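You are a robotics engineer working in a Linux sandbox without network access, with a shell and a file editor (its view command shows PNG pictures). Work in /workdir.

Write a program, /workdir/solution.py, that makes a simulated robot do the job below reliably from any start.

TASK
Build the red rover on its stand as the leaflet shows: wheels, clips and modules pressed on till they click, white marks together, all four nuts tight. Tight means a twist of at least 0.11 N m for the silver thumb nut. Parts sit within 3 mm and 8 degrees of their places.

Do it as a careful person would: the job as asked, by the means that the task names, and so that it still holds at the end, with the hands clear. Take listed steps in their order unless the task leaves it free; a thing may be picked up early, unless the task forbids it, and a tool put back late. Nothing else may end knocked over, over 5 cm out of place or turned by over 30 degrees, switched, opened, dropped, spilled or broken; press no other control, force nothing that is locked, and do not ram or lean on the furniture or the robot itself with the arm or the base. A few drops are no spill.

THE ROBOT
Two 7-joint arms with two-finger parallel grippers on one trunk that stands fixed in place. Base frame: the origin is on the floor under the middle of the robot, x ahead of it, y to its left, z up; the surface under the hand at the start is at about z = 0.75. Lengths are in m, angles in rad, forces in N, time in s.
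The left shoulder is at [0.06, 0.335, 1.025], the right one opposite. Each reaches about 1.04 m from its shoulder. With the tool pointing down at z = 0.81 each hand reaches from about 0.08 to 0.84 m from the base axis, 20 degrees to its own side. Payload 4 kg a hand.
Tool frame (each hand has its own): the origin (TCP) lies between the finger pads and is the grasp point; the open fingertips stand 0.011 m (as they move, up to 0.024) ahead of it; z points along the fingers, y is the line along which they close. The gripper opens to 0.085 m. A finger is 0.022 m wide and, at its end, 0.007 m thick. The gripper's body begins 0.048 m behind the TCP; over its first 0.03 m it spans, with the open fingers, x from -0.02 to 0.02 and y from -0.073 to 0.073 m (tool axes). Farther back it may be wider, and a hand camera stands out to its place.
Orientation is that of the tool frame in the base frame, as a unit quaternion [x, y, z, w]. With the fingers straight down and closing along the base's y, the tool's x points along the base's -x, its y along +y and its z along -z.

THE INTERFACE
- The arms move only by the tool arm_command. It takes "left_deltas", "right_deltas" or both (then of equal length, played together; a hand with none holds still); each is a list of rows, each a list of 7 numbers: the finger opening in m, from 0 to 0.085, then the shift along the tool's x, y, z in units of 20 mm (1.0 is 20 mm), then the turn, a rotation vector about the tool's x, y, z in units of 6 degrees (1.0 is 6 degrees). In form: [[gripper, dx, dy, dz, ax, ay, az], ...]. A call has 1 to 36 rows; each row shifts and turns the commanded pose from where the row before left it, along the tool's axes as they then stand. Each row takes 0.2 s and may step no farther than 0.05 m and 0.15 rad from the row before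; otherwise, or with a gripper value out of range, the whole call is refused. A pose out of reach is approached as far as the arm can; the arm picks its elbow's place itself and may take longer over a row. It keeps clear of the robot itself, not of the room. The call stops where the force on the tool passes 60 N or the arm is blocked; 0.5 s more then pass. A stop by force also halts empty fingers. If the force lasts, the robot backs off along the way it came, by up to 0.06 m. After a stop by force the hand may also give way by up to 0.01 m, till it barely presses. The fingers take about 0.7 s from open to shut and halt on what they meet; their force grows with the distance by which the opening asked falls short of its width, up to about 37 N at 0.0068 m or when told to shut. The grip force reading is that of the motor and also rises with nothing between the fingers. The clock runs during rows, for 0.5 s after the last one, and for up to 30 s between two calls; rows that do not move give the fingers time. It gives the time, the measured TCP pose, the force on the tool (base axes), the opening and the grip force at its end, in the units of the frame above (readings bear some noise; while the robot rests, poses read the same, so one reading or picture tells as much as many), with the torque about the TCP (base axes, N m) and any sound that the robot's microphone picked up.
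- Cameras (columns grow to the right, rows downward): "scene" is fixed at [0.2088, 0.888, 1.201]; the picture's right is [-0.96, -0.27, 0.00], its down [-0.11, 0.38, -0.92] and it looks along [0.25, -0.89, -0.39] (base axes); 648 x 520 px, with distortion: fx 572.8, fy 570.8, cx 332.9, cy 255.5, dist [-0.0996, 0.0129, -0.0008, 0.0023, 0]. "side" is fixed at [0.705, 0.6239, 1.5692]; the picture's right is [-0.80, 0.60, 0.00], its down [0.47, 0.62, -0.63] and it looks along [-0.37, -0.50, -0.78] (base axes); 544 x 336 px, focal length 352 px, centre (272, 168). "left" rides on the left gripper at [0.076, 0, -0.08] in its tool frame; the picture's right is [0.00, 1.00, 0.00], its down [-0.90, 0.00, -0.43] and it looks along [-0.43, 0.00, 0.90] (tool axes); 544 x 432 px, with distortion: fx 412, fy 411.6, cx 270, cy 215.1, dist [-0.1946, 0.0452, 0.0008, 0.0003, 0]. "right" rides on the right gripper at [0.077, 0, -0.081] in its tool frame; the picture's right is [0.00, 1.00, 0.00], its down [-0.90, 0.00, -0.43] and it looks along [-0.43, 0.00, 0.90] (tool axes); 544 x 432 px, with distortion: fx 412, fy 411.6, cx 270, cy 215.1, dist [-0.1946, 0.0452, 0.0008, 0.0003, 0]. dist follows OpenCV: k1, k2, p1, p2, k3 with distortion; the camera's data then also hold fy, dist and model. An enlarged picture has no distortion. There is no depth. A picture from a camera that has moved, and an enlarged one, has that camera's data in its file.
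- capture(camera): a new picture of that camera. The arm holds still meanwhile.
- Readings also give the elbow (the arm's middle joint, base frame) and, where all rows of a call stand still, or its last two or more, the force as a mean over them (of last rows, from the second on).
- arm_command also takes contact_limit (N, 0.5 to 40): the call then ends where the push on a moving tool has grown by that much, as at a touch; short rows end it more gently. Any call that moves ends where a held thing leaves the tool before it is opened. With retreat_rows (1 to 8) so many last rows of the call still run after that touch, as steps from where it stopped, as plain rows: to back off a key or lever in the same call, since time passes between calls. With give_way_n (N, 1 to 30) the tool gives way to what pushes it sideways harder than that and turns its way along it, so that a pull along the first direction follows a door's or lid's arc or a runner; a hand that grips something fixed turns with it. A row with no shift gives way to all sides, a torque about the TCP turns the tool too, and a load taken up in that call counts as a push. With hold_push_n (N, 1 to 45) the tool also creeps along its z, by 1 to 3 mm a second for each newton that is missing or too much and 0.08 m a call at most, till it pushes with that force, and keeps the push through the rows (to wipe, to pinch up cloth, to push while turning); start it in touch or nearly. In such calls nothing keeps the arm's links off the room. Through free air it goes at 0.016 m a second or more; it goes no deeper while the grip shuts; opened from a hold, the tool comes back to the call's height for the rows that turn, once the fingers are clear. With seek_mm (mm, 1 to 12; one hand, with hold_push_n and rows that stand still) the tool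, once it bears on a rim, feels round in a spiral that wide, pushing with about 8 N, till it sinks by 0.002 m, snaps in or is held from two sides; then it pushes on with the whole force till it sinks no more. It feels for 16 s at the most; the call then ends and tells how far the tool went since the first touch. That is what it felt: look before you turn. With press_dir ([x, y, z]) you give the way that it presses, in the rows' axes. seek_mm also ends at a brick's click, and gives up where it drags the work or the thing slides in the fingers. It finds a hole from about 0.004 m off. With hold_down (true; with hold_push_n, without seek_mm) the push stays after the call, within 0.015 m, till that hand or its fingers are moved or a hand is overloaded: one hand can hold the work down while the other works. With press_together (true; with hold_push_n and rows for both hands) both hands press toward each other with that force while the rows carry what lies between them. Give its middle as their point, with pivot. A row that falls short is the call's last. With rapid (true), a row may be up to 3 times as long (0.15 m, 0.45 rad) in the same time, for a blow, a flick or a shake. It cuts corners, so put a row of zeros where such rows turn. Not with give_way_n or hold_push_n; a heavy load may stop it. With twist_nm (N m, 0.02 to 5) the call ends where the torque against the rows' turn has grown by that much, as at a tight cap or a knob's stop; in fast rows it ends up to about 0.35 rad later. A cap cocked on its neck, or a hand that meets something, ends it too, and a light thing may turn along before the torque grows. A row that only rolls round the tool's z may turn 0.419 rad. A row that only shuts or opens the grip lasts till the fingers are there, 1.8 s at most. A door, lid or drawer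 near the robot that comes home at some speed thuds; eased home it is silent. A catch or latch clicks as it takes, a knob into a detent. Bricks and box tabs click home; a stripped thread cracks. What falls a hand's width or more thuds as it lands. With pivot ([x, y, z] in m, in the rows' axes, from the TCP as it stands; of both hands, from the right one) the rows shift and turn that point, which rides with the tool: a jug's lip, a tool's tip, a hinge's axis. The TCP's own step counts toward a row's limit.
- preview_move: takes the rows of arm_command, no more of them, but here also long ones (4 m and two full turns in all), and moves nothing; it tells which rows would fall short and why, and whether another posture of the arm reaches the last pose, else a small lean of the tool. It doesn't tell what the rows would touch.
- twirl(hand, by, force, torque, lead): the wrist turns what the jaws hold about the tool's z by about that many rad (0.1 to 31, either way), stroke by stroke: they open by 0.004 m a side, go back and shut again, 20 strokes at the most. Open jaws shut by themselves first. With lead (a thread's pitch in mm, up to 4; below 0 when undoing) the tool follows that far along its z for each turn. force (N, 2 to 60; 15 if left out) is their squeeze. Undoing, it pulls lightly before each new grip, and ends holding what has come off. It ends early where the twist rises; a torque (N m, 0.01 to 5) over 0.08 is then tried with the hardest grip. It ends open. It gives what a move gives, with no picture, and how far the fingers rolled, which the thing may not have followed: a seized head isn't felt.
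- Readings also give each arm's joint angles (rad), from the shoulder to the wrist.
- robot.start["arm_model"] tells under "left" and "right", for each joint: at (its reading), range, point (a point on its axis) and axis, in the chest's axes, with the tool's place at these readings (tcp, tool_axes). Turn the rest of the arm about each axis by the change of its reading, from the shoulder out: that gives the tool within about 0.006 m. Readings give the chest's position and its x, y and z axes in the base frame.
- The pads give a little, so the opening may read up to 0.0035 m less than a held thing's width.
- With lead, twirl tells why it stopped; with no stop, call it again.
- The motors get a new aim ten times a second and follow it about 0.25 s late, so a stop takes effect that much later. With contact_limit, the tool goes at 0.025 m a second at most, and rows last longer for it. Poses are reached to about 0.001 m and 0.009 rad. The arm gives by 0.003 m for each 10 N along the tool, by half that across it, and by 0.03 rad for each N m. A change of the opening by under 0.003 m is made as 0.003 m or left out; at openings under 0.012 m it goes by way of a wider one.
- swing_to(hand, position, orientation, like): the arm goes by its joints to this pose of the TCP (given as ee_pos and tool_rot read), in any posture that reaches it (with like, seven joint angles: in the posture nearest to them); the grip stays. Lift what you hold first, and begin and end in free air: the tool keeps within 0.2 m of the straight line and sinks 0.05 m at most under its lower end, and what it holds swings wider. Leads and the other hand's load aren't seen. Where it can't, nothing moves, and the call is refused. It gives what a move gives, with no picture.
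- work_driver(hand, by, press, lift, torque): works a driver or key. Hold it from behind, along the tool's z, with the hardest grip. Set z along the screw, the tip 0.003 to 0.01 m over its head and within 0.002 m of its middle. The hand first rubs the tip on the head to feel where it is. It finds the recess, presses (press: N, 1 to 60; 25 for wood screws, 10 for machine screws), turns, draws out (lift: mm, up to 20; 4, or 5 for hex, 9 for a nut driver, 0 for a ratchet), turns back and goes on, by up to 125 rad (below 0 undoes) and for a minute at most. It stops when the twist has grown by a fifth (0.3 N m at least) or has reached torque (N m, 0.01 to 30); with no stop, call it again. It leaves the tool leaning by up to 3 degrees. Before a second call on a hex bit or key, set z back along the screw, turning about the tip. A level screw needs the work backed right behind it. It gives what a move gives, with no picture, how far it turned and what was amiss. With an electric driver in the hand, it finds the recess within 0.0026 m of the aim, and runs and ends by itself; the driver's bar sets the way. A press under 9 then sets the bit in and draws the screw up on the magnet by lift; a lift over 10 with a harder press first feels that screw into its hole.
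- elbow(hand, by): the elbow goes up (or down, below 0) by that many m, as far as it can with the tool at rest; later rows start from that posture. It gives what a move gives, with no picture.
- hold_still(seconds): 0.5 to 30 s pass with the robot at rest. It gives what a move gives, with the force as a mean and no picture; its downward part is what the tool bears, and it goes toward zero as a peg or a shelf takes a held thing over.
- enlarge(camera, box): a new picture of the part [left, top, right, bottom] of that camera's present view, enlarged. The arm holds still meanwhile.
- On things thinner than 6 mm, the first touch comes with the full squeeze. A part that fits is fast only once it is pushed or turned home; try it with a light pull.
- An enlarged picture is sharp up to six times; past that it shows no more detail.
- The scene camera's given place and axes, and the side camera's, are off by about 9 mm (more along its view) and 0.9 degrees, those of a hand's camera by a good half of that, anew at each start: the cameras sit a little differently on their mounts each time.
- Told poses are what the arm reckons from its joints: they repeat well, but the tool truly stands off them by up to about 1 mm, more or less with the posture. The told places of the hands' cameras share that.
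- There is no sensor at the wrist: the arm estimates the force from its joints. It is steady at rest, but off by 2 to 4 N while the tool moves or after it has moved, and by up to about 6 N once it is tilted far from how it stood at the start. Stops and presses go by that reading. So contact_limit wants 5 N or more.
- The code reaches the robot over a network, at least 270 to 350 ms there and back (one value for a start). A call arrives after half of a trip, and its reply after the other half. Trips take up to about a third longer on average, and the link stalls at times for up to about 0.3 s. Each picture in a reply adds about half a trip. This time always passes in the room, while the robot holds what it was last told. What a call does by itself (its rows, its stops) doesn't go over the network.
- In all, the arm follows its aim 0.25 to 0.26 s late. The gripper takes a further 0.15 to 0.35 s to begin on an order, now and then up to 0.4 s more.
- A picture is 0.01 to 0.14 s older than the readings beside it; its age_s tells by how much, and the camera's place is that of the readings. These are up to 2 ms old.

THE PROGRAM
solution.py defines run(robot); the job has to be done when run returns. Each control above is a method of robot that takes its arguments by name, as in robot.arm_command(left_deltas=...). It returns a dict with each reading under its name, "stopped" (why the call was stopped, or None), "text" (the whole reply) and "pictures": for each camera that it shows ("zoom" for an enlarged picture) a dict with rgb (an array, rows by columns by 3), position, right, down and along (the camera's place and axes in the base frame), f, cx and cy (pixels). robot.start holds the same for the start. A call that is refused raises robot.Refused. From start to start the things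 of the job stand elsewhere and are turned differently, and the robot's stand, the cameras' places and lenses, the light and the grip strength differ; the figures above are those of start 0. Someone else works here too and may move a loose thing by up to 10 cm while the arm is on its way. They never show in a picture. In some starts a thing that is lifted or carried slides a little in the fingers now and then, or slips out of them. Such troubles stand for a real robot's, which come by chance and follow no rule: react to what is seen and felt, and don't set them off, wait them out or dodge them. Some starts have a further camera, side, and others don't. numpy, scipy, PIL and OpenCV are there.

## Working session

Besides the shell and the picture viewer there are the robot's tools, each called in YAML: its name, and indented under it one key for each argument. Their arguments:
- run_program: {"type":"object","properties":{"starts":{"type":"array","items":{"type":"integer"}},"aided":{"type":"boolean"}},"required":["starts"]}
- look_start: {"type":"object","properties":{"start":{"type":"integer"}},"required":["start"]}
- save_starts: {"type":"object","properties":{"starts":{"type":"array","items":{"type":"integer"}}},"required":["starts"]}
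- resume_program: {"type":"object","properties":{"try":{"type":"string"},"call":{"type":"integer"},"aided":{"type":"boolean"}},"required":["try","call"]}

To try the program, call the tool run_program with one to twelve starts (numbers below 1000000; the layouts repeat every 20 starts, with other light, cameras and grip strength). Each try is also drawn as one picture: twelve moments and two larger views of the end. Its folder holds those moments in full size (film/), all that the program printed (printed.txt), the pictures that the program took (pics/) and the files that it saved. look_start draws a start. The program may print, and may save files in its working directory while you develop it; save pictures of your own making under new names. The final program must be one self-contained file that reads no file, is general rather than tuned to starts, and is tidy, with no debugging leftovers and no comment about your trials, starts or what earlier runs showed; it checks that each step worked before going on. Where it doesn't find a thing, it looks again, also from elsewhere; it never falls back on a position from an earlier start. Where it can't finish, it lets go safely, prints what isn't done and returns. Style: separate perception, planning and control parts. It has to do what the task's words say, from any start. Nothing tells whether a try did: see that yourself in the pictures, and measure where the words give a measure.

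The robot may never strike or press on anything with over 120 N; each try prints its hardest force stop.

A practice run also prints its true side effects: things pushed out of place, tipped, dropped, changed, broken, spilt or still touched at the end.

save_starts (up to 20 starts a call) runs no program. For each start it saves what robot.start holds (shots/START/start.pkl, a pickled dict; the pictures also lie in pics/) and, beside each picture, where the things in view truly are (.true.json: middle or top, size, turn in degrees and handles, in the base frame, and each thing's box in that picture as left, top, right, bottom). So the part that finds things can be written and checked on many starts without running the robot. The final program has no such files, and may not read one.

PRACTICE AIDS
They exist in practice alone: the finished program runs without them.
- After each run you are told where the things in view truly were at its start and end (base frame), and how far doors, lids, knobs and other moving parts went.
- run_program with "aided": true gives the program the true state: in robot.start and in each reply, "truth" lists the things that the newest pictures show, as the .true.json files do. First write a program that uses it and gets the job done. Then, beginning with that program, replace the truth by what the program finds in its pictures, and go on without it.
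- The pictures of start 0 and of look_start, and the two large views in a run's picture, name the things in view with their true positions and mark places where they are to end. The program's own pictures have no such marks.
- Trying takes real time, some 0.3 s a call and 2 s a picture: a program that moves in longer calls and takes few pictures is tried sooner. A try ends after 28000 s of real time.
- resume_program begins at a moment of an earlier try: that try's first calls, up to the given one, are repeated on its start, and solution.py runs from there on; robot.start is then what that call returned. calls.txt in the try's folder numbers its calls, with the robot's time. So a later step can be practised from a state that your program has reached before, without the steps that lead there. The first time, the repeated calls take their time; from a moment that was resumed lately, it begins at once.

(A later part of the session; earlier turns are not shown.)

```bash
cd /workdir; ls; ls src dev runs; wc -l src/*.py
```

```text
dev
pics
runs
shots
solution.py
src
start0
view
dev:
build.py
cal5.pkl
ch.pkl
ch2.pkl
data.pkl
dv.py
found0.pkl
found1.pkl
found10.pkl
found2.pkl
found3.pkl
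found4.pkl
found5.pkl
found6.pkl
found7.pkl
found8.pkl
found9.pkl
fv.py
kin0.py
lg.sh
lib0.py
log.txt
logm.py
m1.py
m2.py
m3.py
m4.py
m5.py
m6.py
m7.py
meas.py
mk.py
mont.py
ortho.npy
recal.py
shapes.py
spy.py
sum.py
sv.py
t1.py
t10.py
t11.py
t12.py
t13.py
t14.py
t15.py
t16.py
t17.py
t2.py
t3.py
t4.py
t5.py
t6.py
t7.py
t8.py
t9.py
x1.py
x2.py

runs:
002_start0
003_start0
004_start5
005_start1
006_start5
007_start0
008_start0
008_start4
009_start0
009_start4
010_start1
010_start10
010_start2
010_start3
010_start5
010_start6
010_start7
010_start8
010_start9
011_start0
011_start1
011_start2
012_start0
013_start0
014_start0
015_start0
016_start0

src:
a_base.py
b_models.py
c_vision.py
d_search.py
e_kinematics.py
f_grips.py
g_arm.py
h_scout.py
i_builder.py
   232 src/a_base.py
   296 src/b_models.py
   350 src/c_vision.py
   298 src/d_search.py
   187 src/e_kinematics.py
   300 src/f_grips.py
   126 src/g_arm.py
   113 src/h_scout.py
   255 src/i_builder.py
  2157 total
```

```bash
cd /workdir; cat src/a_base.py src/b_models.py
```

```text
import contextlib
import copy
import functools
import itertools
import math
import re
from dataclasses import dataclass, field

import cv2
import numpy as np
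from scipy.spatial import ConvexHull
from scipy.spatial.transform import Rotation

MM = 1e-3
DEG = math.pi / 180
X, Y, Z = np.eye(3)


# ======================================================================================
# Geometry: rigid transforms and solids made of convex pieces
# ======================================================================================

def unit(v):
    v = np.asarray(v, float)
    return v / np.linalg.norm(v)


def rot(vector):
    """Rotation matrix of a rotation vector."""
    return cv2.Rodrigues(np.asarray(vector, float))[0]


def rotvec(matrix):
    return Rotation.from_matrix(matrix[:3, :3]).as_rotvec()


def pose(position=(0, 0, 0), rotation=None):
    T = np.eye(4)
    T[:3, 3] = position
    if rotation is not None:
        T[:3, :3] = rotation
    return T


def turn(vector):
    return pose(rotation=rot(vector))


def inv(T):
    return pose(-T[:3, :3].T @ T[:3, 3], T[:3, :3].T)


def apply(T, points):
    return np.asarray(points) @ T[:3, :3].T + T[:3, 3]


def shifted(T, offset):
    return pose(T[:3, 3] + offset, T[:3, :3])


def nudged(T, twist):
    """T shifted by twist[:3] and turned about its own origin by twist[3:], both in outer axes."""
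    return pose(T[:3, 3] + twist[:3], rot(twist[3:]) @ T[:3, :3])


def twist_between(A, B):
    """The twist that nudges A into B."""
    return np.r_[B[:3, 3] - A[:3, 3], rotvec(B[:3, :3] @ A[:3, :3].T)]


def gap_between(A, B):
    """Distance and angle between two poses."""
    twist = twist_between(A, B)
    return np.linalg.norm(twist[:3]), np.linalg.norm(twist[3:])


def heading(T):
    return math.atan2(T[1, 0], T[0, 0])


def wrap(angle):
    return (angle + math.pi) % (2 * math.pi) - math.pi


def cross(a, b):
    a, b = np.asarray(a), np.asarray(b)
    return a[..., [1, 2, 0]] * b[..., [2, 0, 1]] - a[..., [2, 0, 1]] * b[..., [1, 2, 0]]


def box(x, y, z, paint, bevel=0.0):
    """A box over three (low, high) spans in mm, with its edges bevelled."""
    spans = np.sort(np.array([x, y, z], float), axis=1)
    signs = np.array(list(itertools.product((-1, 1), repeat=3)))
    corners = spans.mean(1) + signs * (spans[:, 1] - spans[:, 0]) / 2
    if bevel:
        corners = np.vstack([corners - signs * bevel * (1 - axis) for axis in np.eye(3)])
    return corners, paint


def lathe(profile, paint, at=(0, 0, 0), axis=2, sides=24):
    """A convex turned piece from (radius, height) pairs in mm."""
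    a = np.arange(sides) * 2 * math.pi / sides
    points = np.vstack([np.c_[r * np.cos(a), r * np.sin(a), np.full(sides, h)] for r, h in profile])
    return np.roll(points, axis - 2, axis=1) + at, paint


def disc(radius, span, paint, **placing):
    return lathe([(radius, span[0]), (radius, span[1])], paint, **placing)


def wall(axis, inner, outer, span, height, lead, paint, foot=0.0):
    """An upright wall across the x (0) or y (1) axis whose inner top edge is a lead-in."""
    lip = inner + math.copysign(lead[0], outer - inner)
    section = [(inner, foot), (outer, foot), (outer, height), (lip, height), (inner, height - lead[1])]
    points = np.array([(a, s, h) for a, h in section for s in span], float)
    return (points[:, [1, 0, 2]] if axis else points), paint


def socket(middle, half_x, half_y, thick, height, lead, paint):
    """Four walls round a rectangular seat that lies on the x axis."""
    walls = []
    for s in (-1, 1):
        walls.append(wall(0, middle + s * half_x, middle + s * (half_x + thick),
                          (-half_y - thick, half_y + thick), height, lead, paint))
        walls.append(wall(1, s * half_y, s * (half_y + thick),
                          (middle - half_x - thick, middle + half_x + thick), height, lead, paint))
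    return walls


class Solid:
    """A rigid shape: the union of painted convex pieces (given in mm, kept in m)."""

    CREASE = math.cos(25 * DEG)

    def __init__(self, pieces):
        vertices, triangles, planes, edges, paints, starts, owners = [], [], [], [], [], [], []
        for index, (points, paint) in enumerate(pieces):
            hull = ConvexHull(points * MM)
            _, first, face = np.unique(np.round(hull.equations, 5) + 0.0, axis=0,
                                       return_index=True, return_inverse=True)
            face = face.ravel() + len(planes)
            for i, (corners, others) in enumerate(zip(hull.simplices, hull.neighbors)):
                for k, j in enumerate(others):
                    if i < j and face[i] != face[j]:
                        edges.append((*(np.delete(corners, k) + len(vertices)), face[i], face[j]))
            starts.append(len(planes))
            triangles.extend(points[hull.simplices] * MM)
            vertices.extend(points * MM)
            planes.extend(hull.equations[first])
            paints.extend([paint] * len(first))
            owners.extend([index] * len(first))
        self.vertices, self.triangles, self.planes = np.array(vertices), np.array(triangles), np.array(planes)
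        self.edges, self.starts = np.array(edges), np.array(starts)
        self.paints, self.owners = np.array(paints), np.array(owners)
        normals = self.planes[:, :3]
        self.sharp = (normals[self.edges[:, 2]] * normals[self.edges[:, 3]]).sum(1) < self.CREASE
        self.low, self.high = self.vertices.min(0), self.vertices.max(0)
        self.middle = (self.low + self.high) / 2
        self.radius = np.linalg.norm(self.vertices - self.middle, axis=1).max()

    def cast(self, eye, rays):
        """Range along each ray (inf for a miss) and the face that it hits."""
        slope = (rays @ self.planes[:, :3].T).astype(np.float32)
        slope[np.abs(slope) < 1e-9] = 1e-9
        ranges = -(self.planes[:, :3] @ eye + self.planes[:, 3]).astype(np.float32) / slope
        entries = np.where(slope < 0, ranges, -np.inf)
        enter = np.maximum.reduceat(entries, self.starts, axis=1)
        leave = np.minimum.reduceat(np.where(slope > 0, ranges, np.inf), self.starts, axis=1)
        enter[(enter >= leave) | (enter <= 0)] = np.inf
        piece = enter.argmin(1)
        face = np.where(self.owners == piece[:, None], entries, -np.inf).argmax(1)
        return enter[np.arange(len(rays)), piece].astype(float), face

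    def distance(self, points):
        """Signed distance of points from the solid (a lower bound off its corners)."""
        heights = points @ self.planes[:, :3].T + self.planes[:, 3]
        return np.maximum.reduceat(heights, self.starts, axis=1).min(1)

    def wire(self):
        """Points along the edges, close enough to stand for the solid in a contact test."""
        ends = self.vertices[self.edges[:, :2]]
        counts = np.ceil(np.linalg.norm(ends[:, 1] - ends[:, 0], axis=1) / (self.radius / 30 + 2 * MM))
        points = np.vstack([np.linspace(a, b, int(n) + 1) for (a, b), n in zip(ends, counts)])
        return points[np.unique(np.round(points / (1.5 * MM)), axis=0, return_index=True)[1]]

    @functools.cache
    def skin(self, spacing):
        """Points all over the surface, about that far apart."""
        points = [self.vertices]
        for a, b, c in self.triangles:
            count = math.ceil(1.5 * np.linalg.norm([b - a, c - b, a - c], axis=1).max() / spacing)
            s, t = np.array(np.triu_indices(count + 1)) / count
            points.append(a + np.outer(s, b - a) + np.outer(1 - t, c - a))
        points = np.vstack([points[0], self.wire, *points[1:]])
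        points = points[np.sort(np.unique(np.round(points / spacing), axis=0, return_index=True)[1])]
        return np.vstack([self.vertices, points[self.distance(points) > -0.5 * MM]])

    def tops(self, T, xs, ys):
        """The height of the solid, placed at T, over a grid (-inf beside it)."""
        planes = (self.planes @ inv(T)).astype(np.float32)
        planes[np.abs(planes[:, 2]) < 1e-6, 2] = 1e-6
        heights = np.full((len(xs), len(ys)), -np.inf, np.float32)
        for piece in np.split(planes, self.starts[1:]):
            top, bottom = np.full((2, *heights.shape), np.inf, np.float32) * np.float32([[[1]], [[-1]]])
            for a, b, c, d in piece:
                level = np.add.outer(np.float32(xs) * (-a / c), (np.float32(ys) * b + d) / -c)
                top, bottom = (np.minimum(top, level), bottom) if c > 0 else (top, np.maximum(bottom, level))
            np.maximum(heights, np.where(top >= bottom, top, -np.inf), out=heights)
        return heights

    def box_distance(self, points):
        """Distance of points from the bounding box."""
        return np.linalg.norm(np.maximum(np.abs(points - self.middle) - (self.high - self.middle), 0), axis=1)

    def box_gap(self, other, T):
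        """A lower bound on the distance from another solid that stands at T in this one's frame."""
        reach = self.high - self.middle + np.abs(T[:3, :3]) @ (other.high - other.middle)
        return (np.abs(apply(T, other.middle) - self.middle) - reach).max()


def clearance(a, Ta, b, Tb, far):
    """Distance between two placed solids (below 0 if they overlap), or `far` if it is more."""
    b_in_a, a_in_b = inv(Ta) @ Tb, inv(Tb) @ Ta
    if a.box_gap(b, b_in_a) > far or b.box_gap(a, a_in_b) > far:
        return far
    least = far
    for solid, points in ((a, apply(b_in_a, b.wire)), (b, apply(a_in_b, a.wire))):
        points = points[solid.box_distance(points) < least]
        if len(points):
            least = min(least, solid.distance(points).min())
    return least
from a_base import *


# ======================================================================================
# Models: the gripper, the kit and the leaflet's steps (lengths in mm)
# ======================================================================================

BARE, RED, YELLOW, BLUE, ORANGE, GREEN, CYAN, BLACK, WHITE, STEEL, GREY, HOLE = range(12)

PAD_HALF_WIDTH = 11 * MM
PAD_LENGTH = 37 * MM
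FULLY_OPEN = 0.085
CAMERA_IN_TOOL = pose([0.0768, 0, -0.0815], rot(-0.4448 * Y) @ rot(90 * DEG * Z))


def fingertip(opening):
    """How far the fingertips stand ahead of the TCP at this opening."""
    return math.sqrt(0.05715 ** 2 - (opening / 2 - 0.0058) ** 2) - 0.03285


def finger_pieces(opening):
    w, tip = opening / 2 / MM, fingertip(opening) / MM
    joint = (60.5 + 7.5 * min(1.0, w / 28), -61 - 27 * (w / 42.5) ** 1.1)
    links = [(w + 1, tip - 38, 13.5), (w + 15, tip - 38, 13.5), (w + 27, tip - 41, 13.5), (w + 31, tip - 49, 18),
             (w + 1, tip - 50, 18), (*joint, 19.5), (joint[0] - 8, joint[1] - 8, 19.5), (6, -78, 19.5)]
    pieces = []
    for s in (-1, 1):
        pieces += [box((-11, 11), (s * w, s * (w + 7.3)), (tip - 38, tip), BLACK),
                   box((-8.5, 8.5), (s * (w + 7), s * (w + 13.5)), (tip - 40, tip - 6), BLACK),
                   (np.array([(e * x, s * y, z) for y, z, x in links for e in (-1, 1)]), BLACK)]
    return pieces


@functools.cache
def fingers(opening_mm):
    return Solid(finger_pieces(opening_mm * MM))


def open_pad_pieces():
    """The pads of the open hand as its camera sees them."""
    corner = [(6 + 5 * math.cos(a), 6.05 + 5 * math.sin(a)) for a in np.arange(0, 91, 22.5) * DEG]
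    profile = [(side * x, z) for x, z in [(11, -26.5), *corner] for side in (-1, 1)]
    return [(np.array([(x, side * y, z) for x, z in profile for y in span]), paint)
            for span, paint in (((42.83, 44.3), BLACK), ((44.3, 49.4), GREY)) for side in (-1, 1)]


OPEN_PADS = Solid(open_pad_pieces())
PAD_LINKS = Solid([box((-14, 12), (s * 36, s * 60), (-45, -27.5), BLACK) for s in (-1, 1)])
PALM = Solid([
    (np.array([(e * x, s * y, z) for x, y, z in ((20, 18, -48), (20, 42, -78), (20, 42, -102))
               for e in (-1, 1) for s in (-1, 1)], float), BLACK),
    disc(39, (-135, -97), BLACK, sides=10),
    box((-55, -30), (-30, 30), (-119, -81), BLACK),
    (np.array([(x, y, z) for x, z in ((98, -102), (86, -77), (60, -89), (73, -115), (36, -123), (36, -110))
               for y in (-15, 15)], float), BLACK),
    box((30, 80), (-48, 48), (-166, -131), WHITE)])
WRIST = Solid([disc(50, (-355, -133), WHITE, sides=10)])

LEAD_IN = (1.45, 1.55)
STUDS = [(x, y) for x in (-86, 86) for y in (-48, 48)]
MOTOR_SEAT, CLIP_SEAT, AXLE = (-33.5, 46, 11.2), (-36, 46, 0), (-55, 66, 11.2)
BATTERY_SEAT, LINE_SEAT = 22, 82
CONTROLLER_SEAT, BEACON_SEAT, SONAR_SEAT = -52, 42, 83
SPACER_LENGTH, DECK_THICKNESS, STUD_HEIGHT = 42, 4, 54.4
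TRAY_HALF, TRAY_LEVEL, BENCH_LEVEL, BENCH_FRONT, STAND_FRONT = (140, 420), -25.4, -30.4, 183, 49


def mark(x, half_y, top):
    return box(x, (-half_y, half_y), (top - 0.3, top + 0.2), WHITE)


def chassis_pieces():
    pieces = [box((-100, 100), (-63, 63), (-4, 0), RED, 0.5), mark((92.4, 96.7), 6.1, 0)]
    pieces += socket(BATTERY_SEAT, 34.4, 17.4, 2.4, 6.9, LEAD_IN, BLACK)
    pieces += socket(LINE_SEAT, 6.4, 22.4, 2.4, 5.9, LEAD_IN, BLACK)
    x, y, _ = MOTOR_SEAT
    for side, end in itertools.product((-1, 1), repeat=2):
        pieces.append(wall(0, x + end * 33, x + end * 35.9, (side * (y - 12.4), side * (y + 12.4)), 8.6, LEAD_IN, BLACK))
        pieces += [wall(1, side * y + end * 9.8, side * y + end * 12.4, span, 5.7, LEAD_IN, BLACK)
                   for span in ((x - 33, -42.9), (-29.1, -13.1))]
    for at in STUDS:
        pieces += [disc(2.35, (0, 41.2), GREY, at=(*at, 0), sides=16),
                   lathe([(2.5, 41.2), (2.5, 52.7), (1.5, STUD_HEIGHT)], STEEL, at=(*at, 0), sides=16)]
    return pieces


def motor_pieces():
    at = (AXLE[0] - MOTOR_SEAT[0], 0, 0)
    return [box((-32.5, 4.6), (-11.2, 11.2), (-9.5, 9.5), YELLOW, 2),
            box((4.5, 9.5), (-11.2, 11.2), (-9.5, 9.5), YELLOW, 1.1),
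            box((9.5, 27.5), (-10.4, 10.4), (-8.6, 8.6), STEEL, 3.8),
            box((27.5, 32.5), (-11.2, 11.2), (-9.5, 9.5), BLACK, 1.1),
            disc(4.6, (9.5, 19.6), WHITE, at=at, sides=16),
            lathe([(2.7, 19.6), (2.7, 28.4), (1.7, 29.5)], WHITE, at=at, sides=16)]


def clip_pieces():
    legs = [wall(1, s * 9.8, s * 12.8, (-6, 6), 0, (1.25, 2), BLUE, foot=-23)[0] * (1, 1, -1) for s in (-1, 1)]
    return [box((-6, 6), (-12.8, 12.8), (23, 28), BLUE, 1.1)] + [(leg, BLUE) for leg in legs]


def wheel_pieces():
    return [lathe([(26, 0), (28.1, 2.4), (28.1, 19.6), (26, 22)], BLACK, sides=32),
            disc(20, (-0.02, 22.02), YELLOW, sides=32)]


def battery_pieces():
    return [box((-34, 34), (-17, 17), (0, 22), BLACK), box((-25, 25), (-14, 14), (21, 22.1), CYAN)]


def line_sensor_pieces():
    return [box((-6, 6), (-22, 22), (0, 10.5), BLACK), box((-8, 8), (-24, 24), (10.5, 12.5), GREEN),
            mark((3.5, 7.8), 7, 12.5)] + [
            box((-5.6, 1.6), (y - 3.6, y + 3.6), (12.5, 16.3), BLUE, 0.7) for y in (-15, 0, 15)]


def spacer_pieces():
    return [disc(6.5, (0, SPACER_LENGTH), WHITE), disc(2.9, (-0.02, SPACER_LENGTH + 0.02), HOLE, sides=16)]


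def nut_pieces():
    return [disc(6, (0, 5), STEEL), disc(11, (5, 14), STEEL), disc(2.8, (-0.02, 14.02), HOLE, sides=16)]


def deck_pieces():
    pieces = [box((-100, 100), (-63, 63), (-DECK_THICKNESS, 0), BLACK), box((-7, 7), (-25, 25), (0, 20), ORANGE, 2.9),
              mark((92.2, 96.5), 6.1, 0), mark((-27.7, -23.4), 6.1, 0),
              disc(13.1, (0, 6), GREY, at=(BEACON_SEAT, 0, 0))]
    pieces += socket(CONTROLLER_SEAT, 20.4, 25.4, 2.4, 6, LEAD_IN, GREY)
    pieces += socket(SONAR_SEAT, 5.4, 18.4, 2.4, 6, LEAD_IN, GREY)
    return pieces + [disc(3.7, (-1, 0.02), HOLE, at=(*at, 0), sides=16) for at in STUDS]


def beacon_pieces():
    return [disc(10, (0, 10.5), BLACK), lathe([(10, 10.5), (10, 26), (8.4, 30.5), (3.6, 33.7)], ORANGE)]


def sonar_pieces():
    pieces = [box((-5, 5), (-18, 18), (0, 8), BLACK), box((-5, 3), (-22.5, 22.5), (8, 29), BLUE, 1.2),
              mark((-1, 3.1), 7, 29)]
    for y in (-13, 13):
        pieces += [disc(8.05, (3, 12), STEEL, at=(0, y, 18.8), axis=0, sides=16),
                   disc(6.55, (3, 12.1), BLACK, at=(0, y, 18.8), axis=0, sides=16)]
    return pieces


def controller_pieces():
    return [box((-20, 20), (-25, 25), (0, 10.4), BLACK), box((-22, 22), (-27.5, 27.5), (10.4, 12), BLUE),
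            box((-9, 5), (-7, 7), (12, 14), BLACK), box((-21.5, -10.5), (9, 21), (12, 18), STEEL, 0.8),
            mark((17.1, 21.2), 7, 12)]


def tray_groups():
    """The tray's rim, rails, pegs and holder and the stand, in the frame of the chassis."""
    (x, y), floor = TRAY_HALF, TRAY_LEVEL
    rims = [[box(*spans, (BENCH_LEVEL, floor + 4), GREY)] for s in (-1, 1)
            for spans in (((s * (x - 3), s * x), (-y, y)), ((-x, x), (s * (y - 3), s * y)))]
    rails = [box((-75, 75), (at - 4, at + 4), (floor, floor + 11), GREY) for at in (295, 365)]
    pegs = [disc(2.4, (floor, floor + 11), BLACK, at=(*at, 0), sides=8)
            for at in itertools.product((-100.5, -48.5), (-335, -285))]
    holder = [(points + (0, 232, floor), paint) for points, paint in socket(107.6, 6, 19, 2, 4, (0.5, 0.5), GREY)]
    stand = [box((-100, 100), (-63, 63), (floor, -4), BLACK)]
    for s in (-1, 1):
        stand += [box((s * 100.5, s * 107), span, (floor, -1), BLACK) for span in ((-41, -19), (19, 41))]
        stand += [box(span, (s * 63.5, s * 69), (floor, -1), BLACK) for span in ((-99, -81), (31, 49))]
    return [*rims, rails, pegs, holder, stand]


def leaflet_pieces():
    sheet = [(x, y, z) for y in (-210, 210) for x, z in ((0, 5), (-3, 3), (-149, 265), (-152, 263))]
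    prop = [(x, y, z) for y in (-170, 170) for x, z in ((-3, 0), (-130, 225), (-190, 0))]
    return [(np.array(sheet, float), WHITE), (np.array(prop, float), WHITE)]


CHASSIS = Solid(chassis_pieces())
TRAY = [Solid(group) for group in tray_groups()]
TRAY_FLOOR = Solid([box(*((-half, half) for half in TRAY_HALF), (BENCH_LEVEL, TRAY_LEVEL), GREY)])
LEAFLET = Solid(leaflet_pieces())
LEAFLET_BERTH = Solid([(np.vstack([points + 12 * np.array(way) for way in itertools.product((-1, 1), repeat=3)]), paint)
                       for points, paint in leaflet_pieces()])
HELPER_BERTH = Solid([box((-200, -10), (-150, 150), (60, 400), BARE)])
LEAFLET_SHEET = Solid(leaflet_pieces()[:1])


@dataclass(eq=False)
class Kind:
    """A sort of part.

    `paint` is the colour to look for, `fold` the number of its like turns about its z (0: any),
    `ups` those of its axes that usually point up, and each of `faces` a pair of sides to grip:
    the axis across them and their spans along x, y and z (mm).
    """
    name: str
    pieces: list
    paint: int
    fold: int
    ups: list
    faces: list
    two_ended: bool = False

    def __post_init__(self):
        self.solid = Solid(self.pieces)

    def twins(self):
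        """The moves that leave the part as it was."""
        count = self.fold or 24
        turns = [turn(Z * 2 * math.pi * k / count) for k in range(count)]
        flip = pose(2 * self.solid.middle * Z, rot(math.pi * Y))
        return np.array(turns + [T @ flip for T in turns if self.two_ended])

    def tipped(self, A, B):
        """The least angle between the part's up at pose A and at pose B."""
        if not self.fold:
            a, b = (math.acos(np.clip(T[2, 2], -1, 1)) for T in (A, B))
            return min(abs(a - b), abs(math.pi - a - b) if self.two_ended else math.pi)
        return math.acos(np.clip(((A @ self.twins)[:, 2, :3] @ B[2, :3]).max(), -1, 1))

    def rests(self):
        """The poses in which the part can lie on the level z = 0, the usual ones first."""
        hull = ConvexHull(self.solid.vertices)
        volumes = [ConvexHull(points).volume for points, _ in self.pieces]
        centre = np.average([points.mean(0) for points, _ in self.pieces], 0, volumes) * MM
        normals, depths = hull.equations[:, :3], -(hull.equations @ np.r_[centre, 1])
        feet = centre + normals * depths[:, None]
        steady = (feet @ normals.T + hull.equations[:, 3]).max(1) < 1e-6
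        rests = []
        for up in [*self.ups, *-normals[steady][np.argsort(depths[steady])]]:
            R = Rotation.align_vectors([Z], [up])[0].as_matrix()
            T = pose(-(R @ self.solid.middle) * (1, 1, 0) - Z * (self.solid.vertices @ R[2]).min(), R)
            bears = np.ptp(self.solid.vertices[apply(T, self.solid.vertices)[:, 2] < 0.3 * MM] @ R[:2].T, axis=0)
            if all(self.tipped(T, other) > 20 * DEG for other in rests) and (
                    len(rests) < len(self.ups) or not self.fold or bears.min() > 4 * MM):
                rests.append(T)
        return rests

    def turns_of(self, rest, step):
        """The rest, turned on the level into each of its unlike positions."""
        like = sum(np.allclose((rest @ twin)[2, :3], rest[2, :3], atol=0.02) for twin in self.twins)
        count = 1 if not self.fold and abs(rest[2, 2]) > 0.99 else round(2 * math.pi / like / step)
        return [turn(Z * 2 * math.pi * k / like / count) @ rest for k in range(count)]


MOTOR = Kind("motor", motor_pieces(), YELLOW, 1, [Z],
             [(0, (-32.5, 32.5), (-9.5, 9.5), (-8, 8)), (1, (-30, 9), (-11.2, 11.2), (-7.5, 7.5)),
              (2, (-14, 9), (-9.5, 9.5), (-9.5, 9.5))])
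CLIP = Kind("clip", clip_pieces(), BLUE, 2, [X, Z],
            [(1, (-6, 6), (-12.8, 12.8), (4, 27)), (0, (-6, 6), (-12, 12), (23, 27))])
WHEEL = Kind("wheel", wheel_pieces(), YELLOW, 0, [Z],
             [(1, (-1, 1), (-28.1, 28.1), (2, 20)), (2, (-25, 25), (-8, 8), (0, 22))])
LINE_SENSOR = Kind("line sensor", line_sensor_pieces(), BLUE, 1, [Z],
                   [(0, (-8, 8), (-22, 22), (10.5, 12.5)), (1, (-8, 8), (-24, 24), (10.5, 12.5))])
BATTERY = Kind("battery", battery_pieces(), CYAN, 2, [Z], [(axis, (-34, 34), (-17, 17), (0, 22)) for axis in range(3)])
SPACER = Kind("spacer", spacer_pieces(), WHITE, 0, [Z], [(1, (-1, 1), (-6.5, 6.5), (0, SPACER_LENGTH))], two_ended=True)
DECK = Kind("deck", deck_pieces(), ORANGE, 1, [Z],
            [(0, (-7, 7), (-22, 22), (3, 17)), (1, (-4, 4), (-25, 25), (3, 17))])
NUT = Kind("nut", nut_pieces(), STEEL, 0, [Z], [(1, (-1, 1), (-11, 11), (5, 14))])
BEACON = Kind("beacon", beacon_pieces(), ORANGE, 0, [Z, X], [(1, (-1, 1), (-10, 10), (0, 26))])
SONAR = Kind("sonar", sonar_pieces(), BLUE, 1, [X, Z], [(1, (-4, 2), (-22.5, 22.5), (9, 28))])
CONTROLLER = Kind("controller", controller_pieces(), BLUE, 1, [Z],
                  [(axis, (-22, 22), (-27.5, 27.5), (10.4, 12)) for axis in range(2)])
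KIT = {DECK: 1, WHEEL: 2, BATTERY: 1, MOTOR: 2, CONTROLLER: 1, LINE_SENSOR: 1, SONAR: 1, BEACON: 1,
       CLIP: 2, SPACER: 4, NUT: 4}
LAID, PRESSED, SCREWED = "laid", "pressed", "screwed"


class Seat:
    """A part's place on the chassis: it goes in `depth` mm along `way`, into the part in seat `on`, if any.

    A seat is `steadied` where a push on it would shift the stand or tip the chassis over the stand's front.
    """

    def __init__(self, kind, at, depth, fixing, rotation=None, way=-Z, on=None):
        self.kind, self.fixing, self.way, self.on = kind, fixing, way, on
        self.T, self.depth = pose(np.array(at) * MM, rotation), depth * MM
        self.sideways = way[2] > -0.5
        self.steadied = self.sideways or (at[0] > STAND_FRONT and fixing != SCREWED)


def leaflet_steps():
    """The seats that each step of the leaflet fills."""
    sides = [(np.array([1, side, 1]), rot(-side * 90 * DEG * X)) for side in (-1, 1)]
    level = SPACER_LENGTH + DECK_THICKNESS
    motors = [Seat(MOTOR, MOTOR_SEAT * mirror, 8.6, LAID, outward) for mirror, outward in sides]
    deck = Seat(DECK, (0, 0, level), STUD_HEIGHT - SPACER_LENGTH, LAID)
    return [motors,
            [Seat(CLIP, CLIP_SEAT * mirror, 22.4, PRESSED) for mirror, _ in sides],
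            [Seat(WHEEL, AXLE * mirror, 10, PRESSED, outward, -outward[:, 2], motor)
             for (mirror, outward), motor in zip(sides, motors)],
            [Seat(LINE_SENSOR, (LINE_SEAT, 0, 0), 6, PRESSED), Seat(BATTERY, (BATTERY_SEAT, 0, 0), 7, LAID)],
            [Seat(SPACER, (*at, 0), STUD_HEIGHT, LAID) for at in STUDS],
            [deck],
            [Seat(NUT, (*at, level), STUD_HEIGHT - level, SCREWED) for at in STUDS],
            *([Seat(kind, (x, 0, level), 6, PRESSED, on=deck)]
              for kind, x in ((BEACON, BEACON_SEAT), (SONAR, SONAR_SEAT), (CONTROLLER, CONTROLLER_SEAT)))]
```

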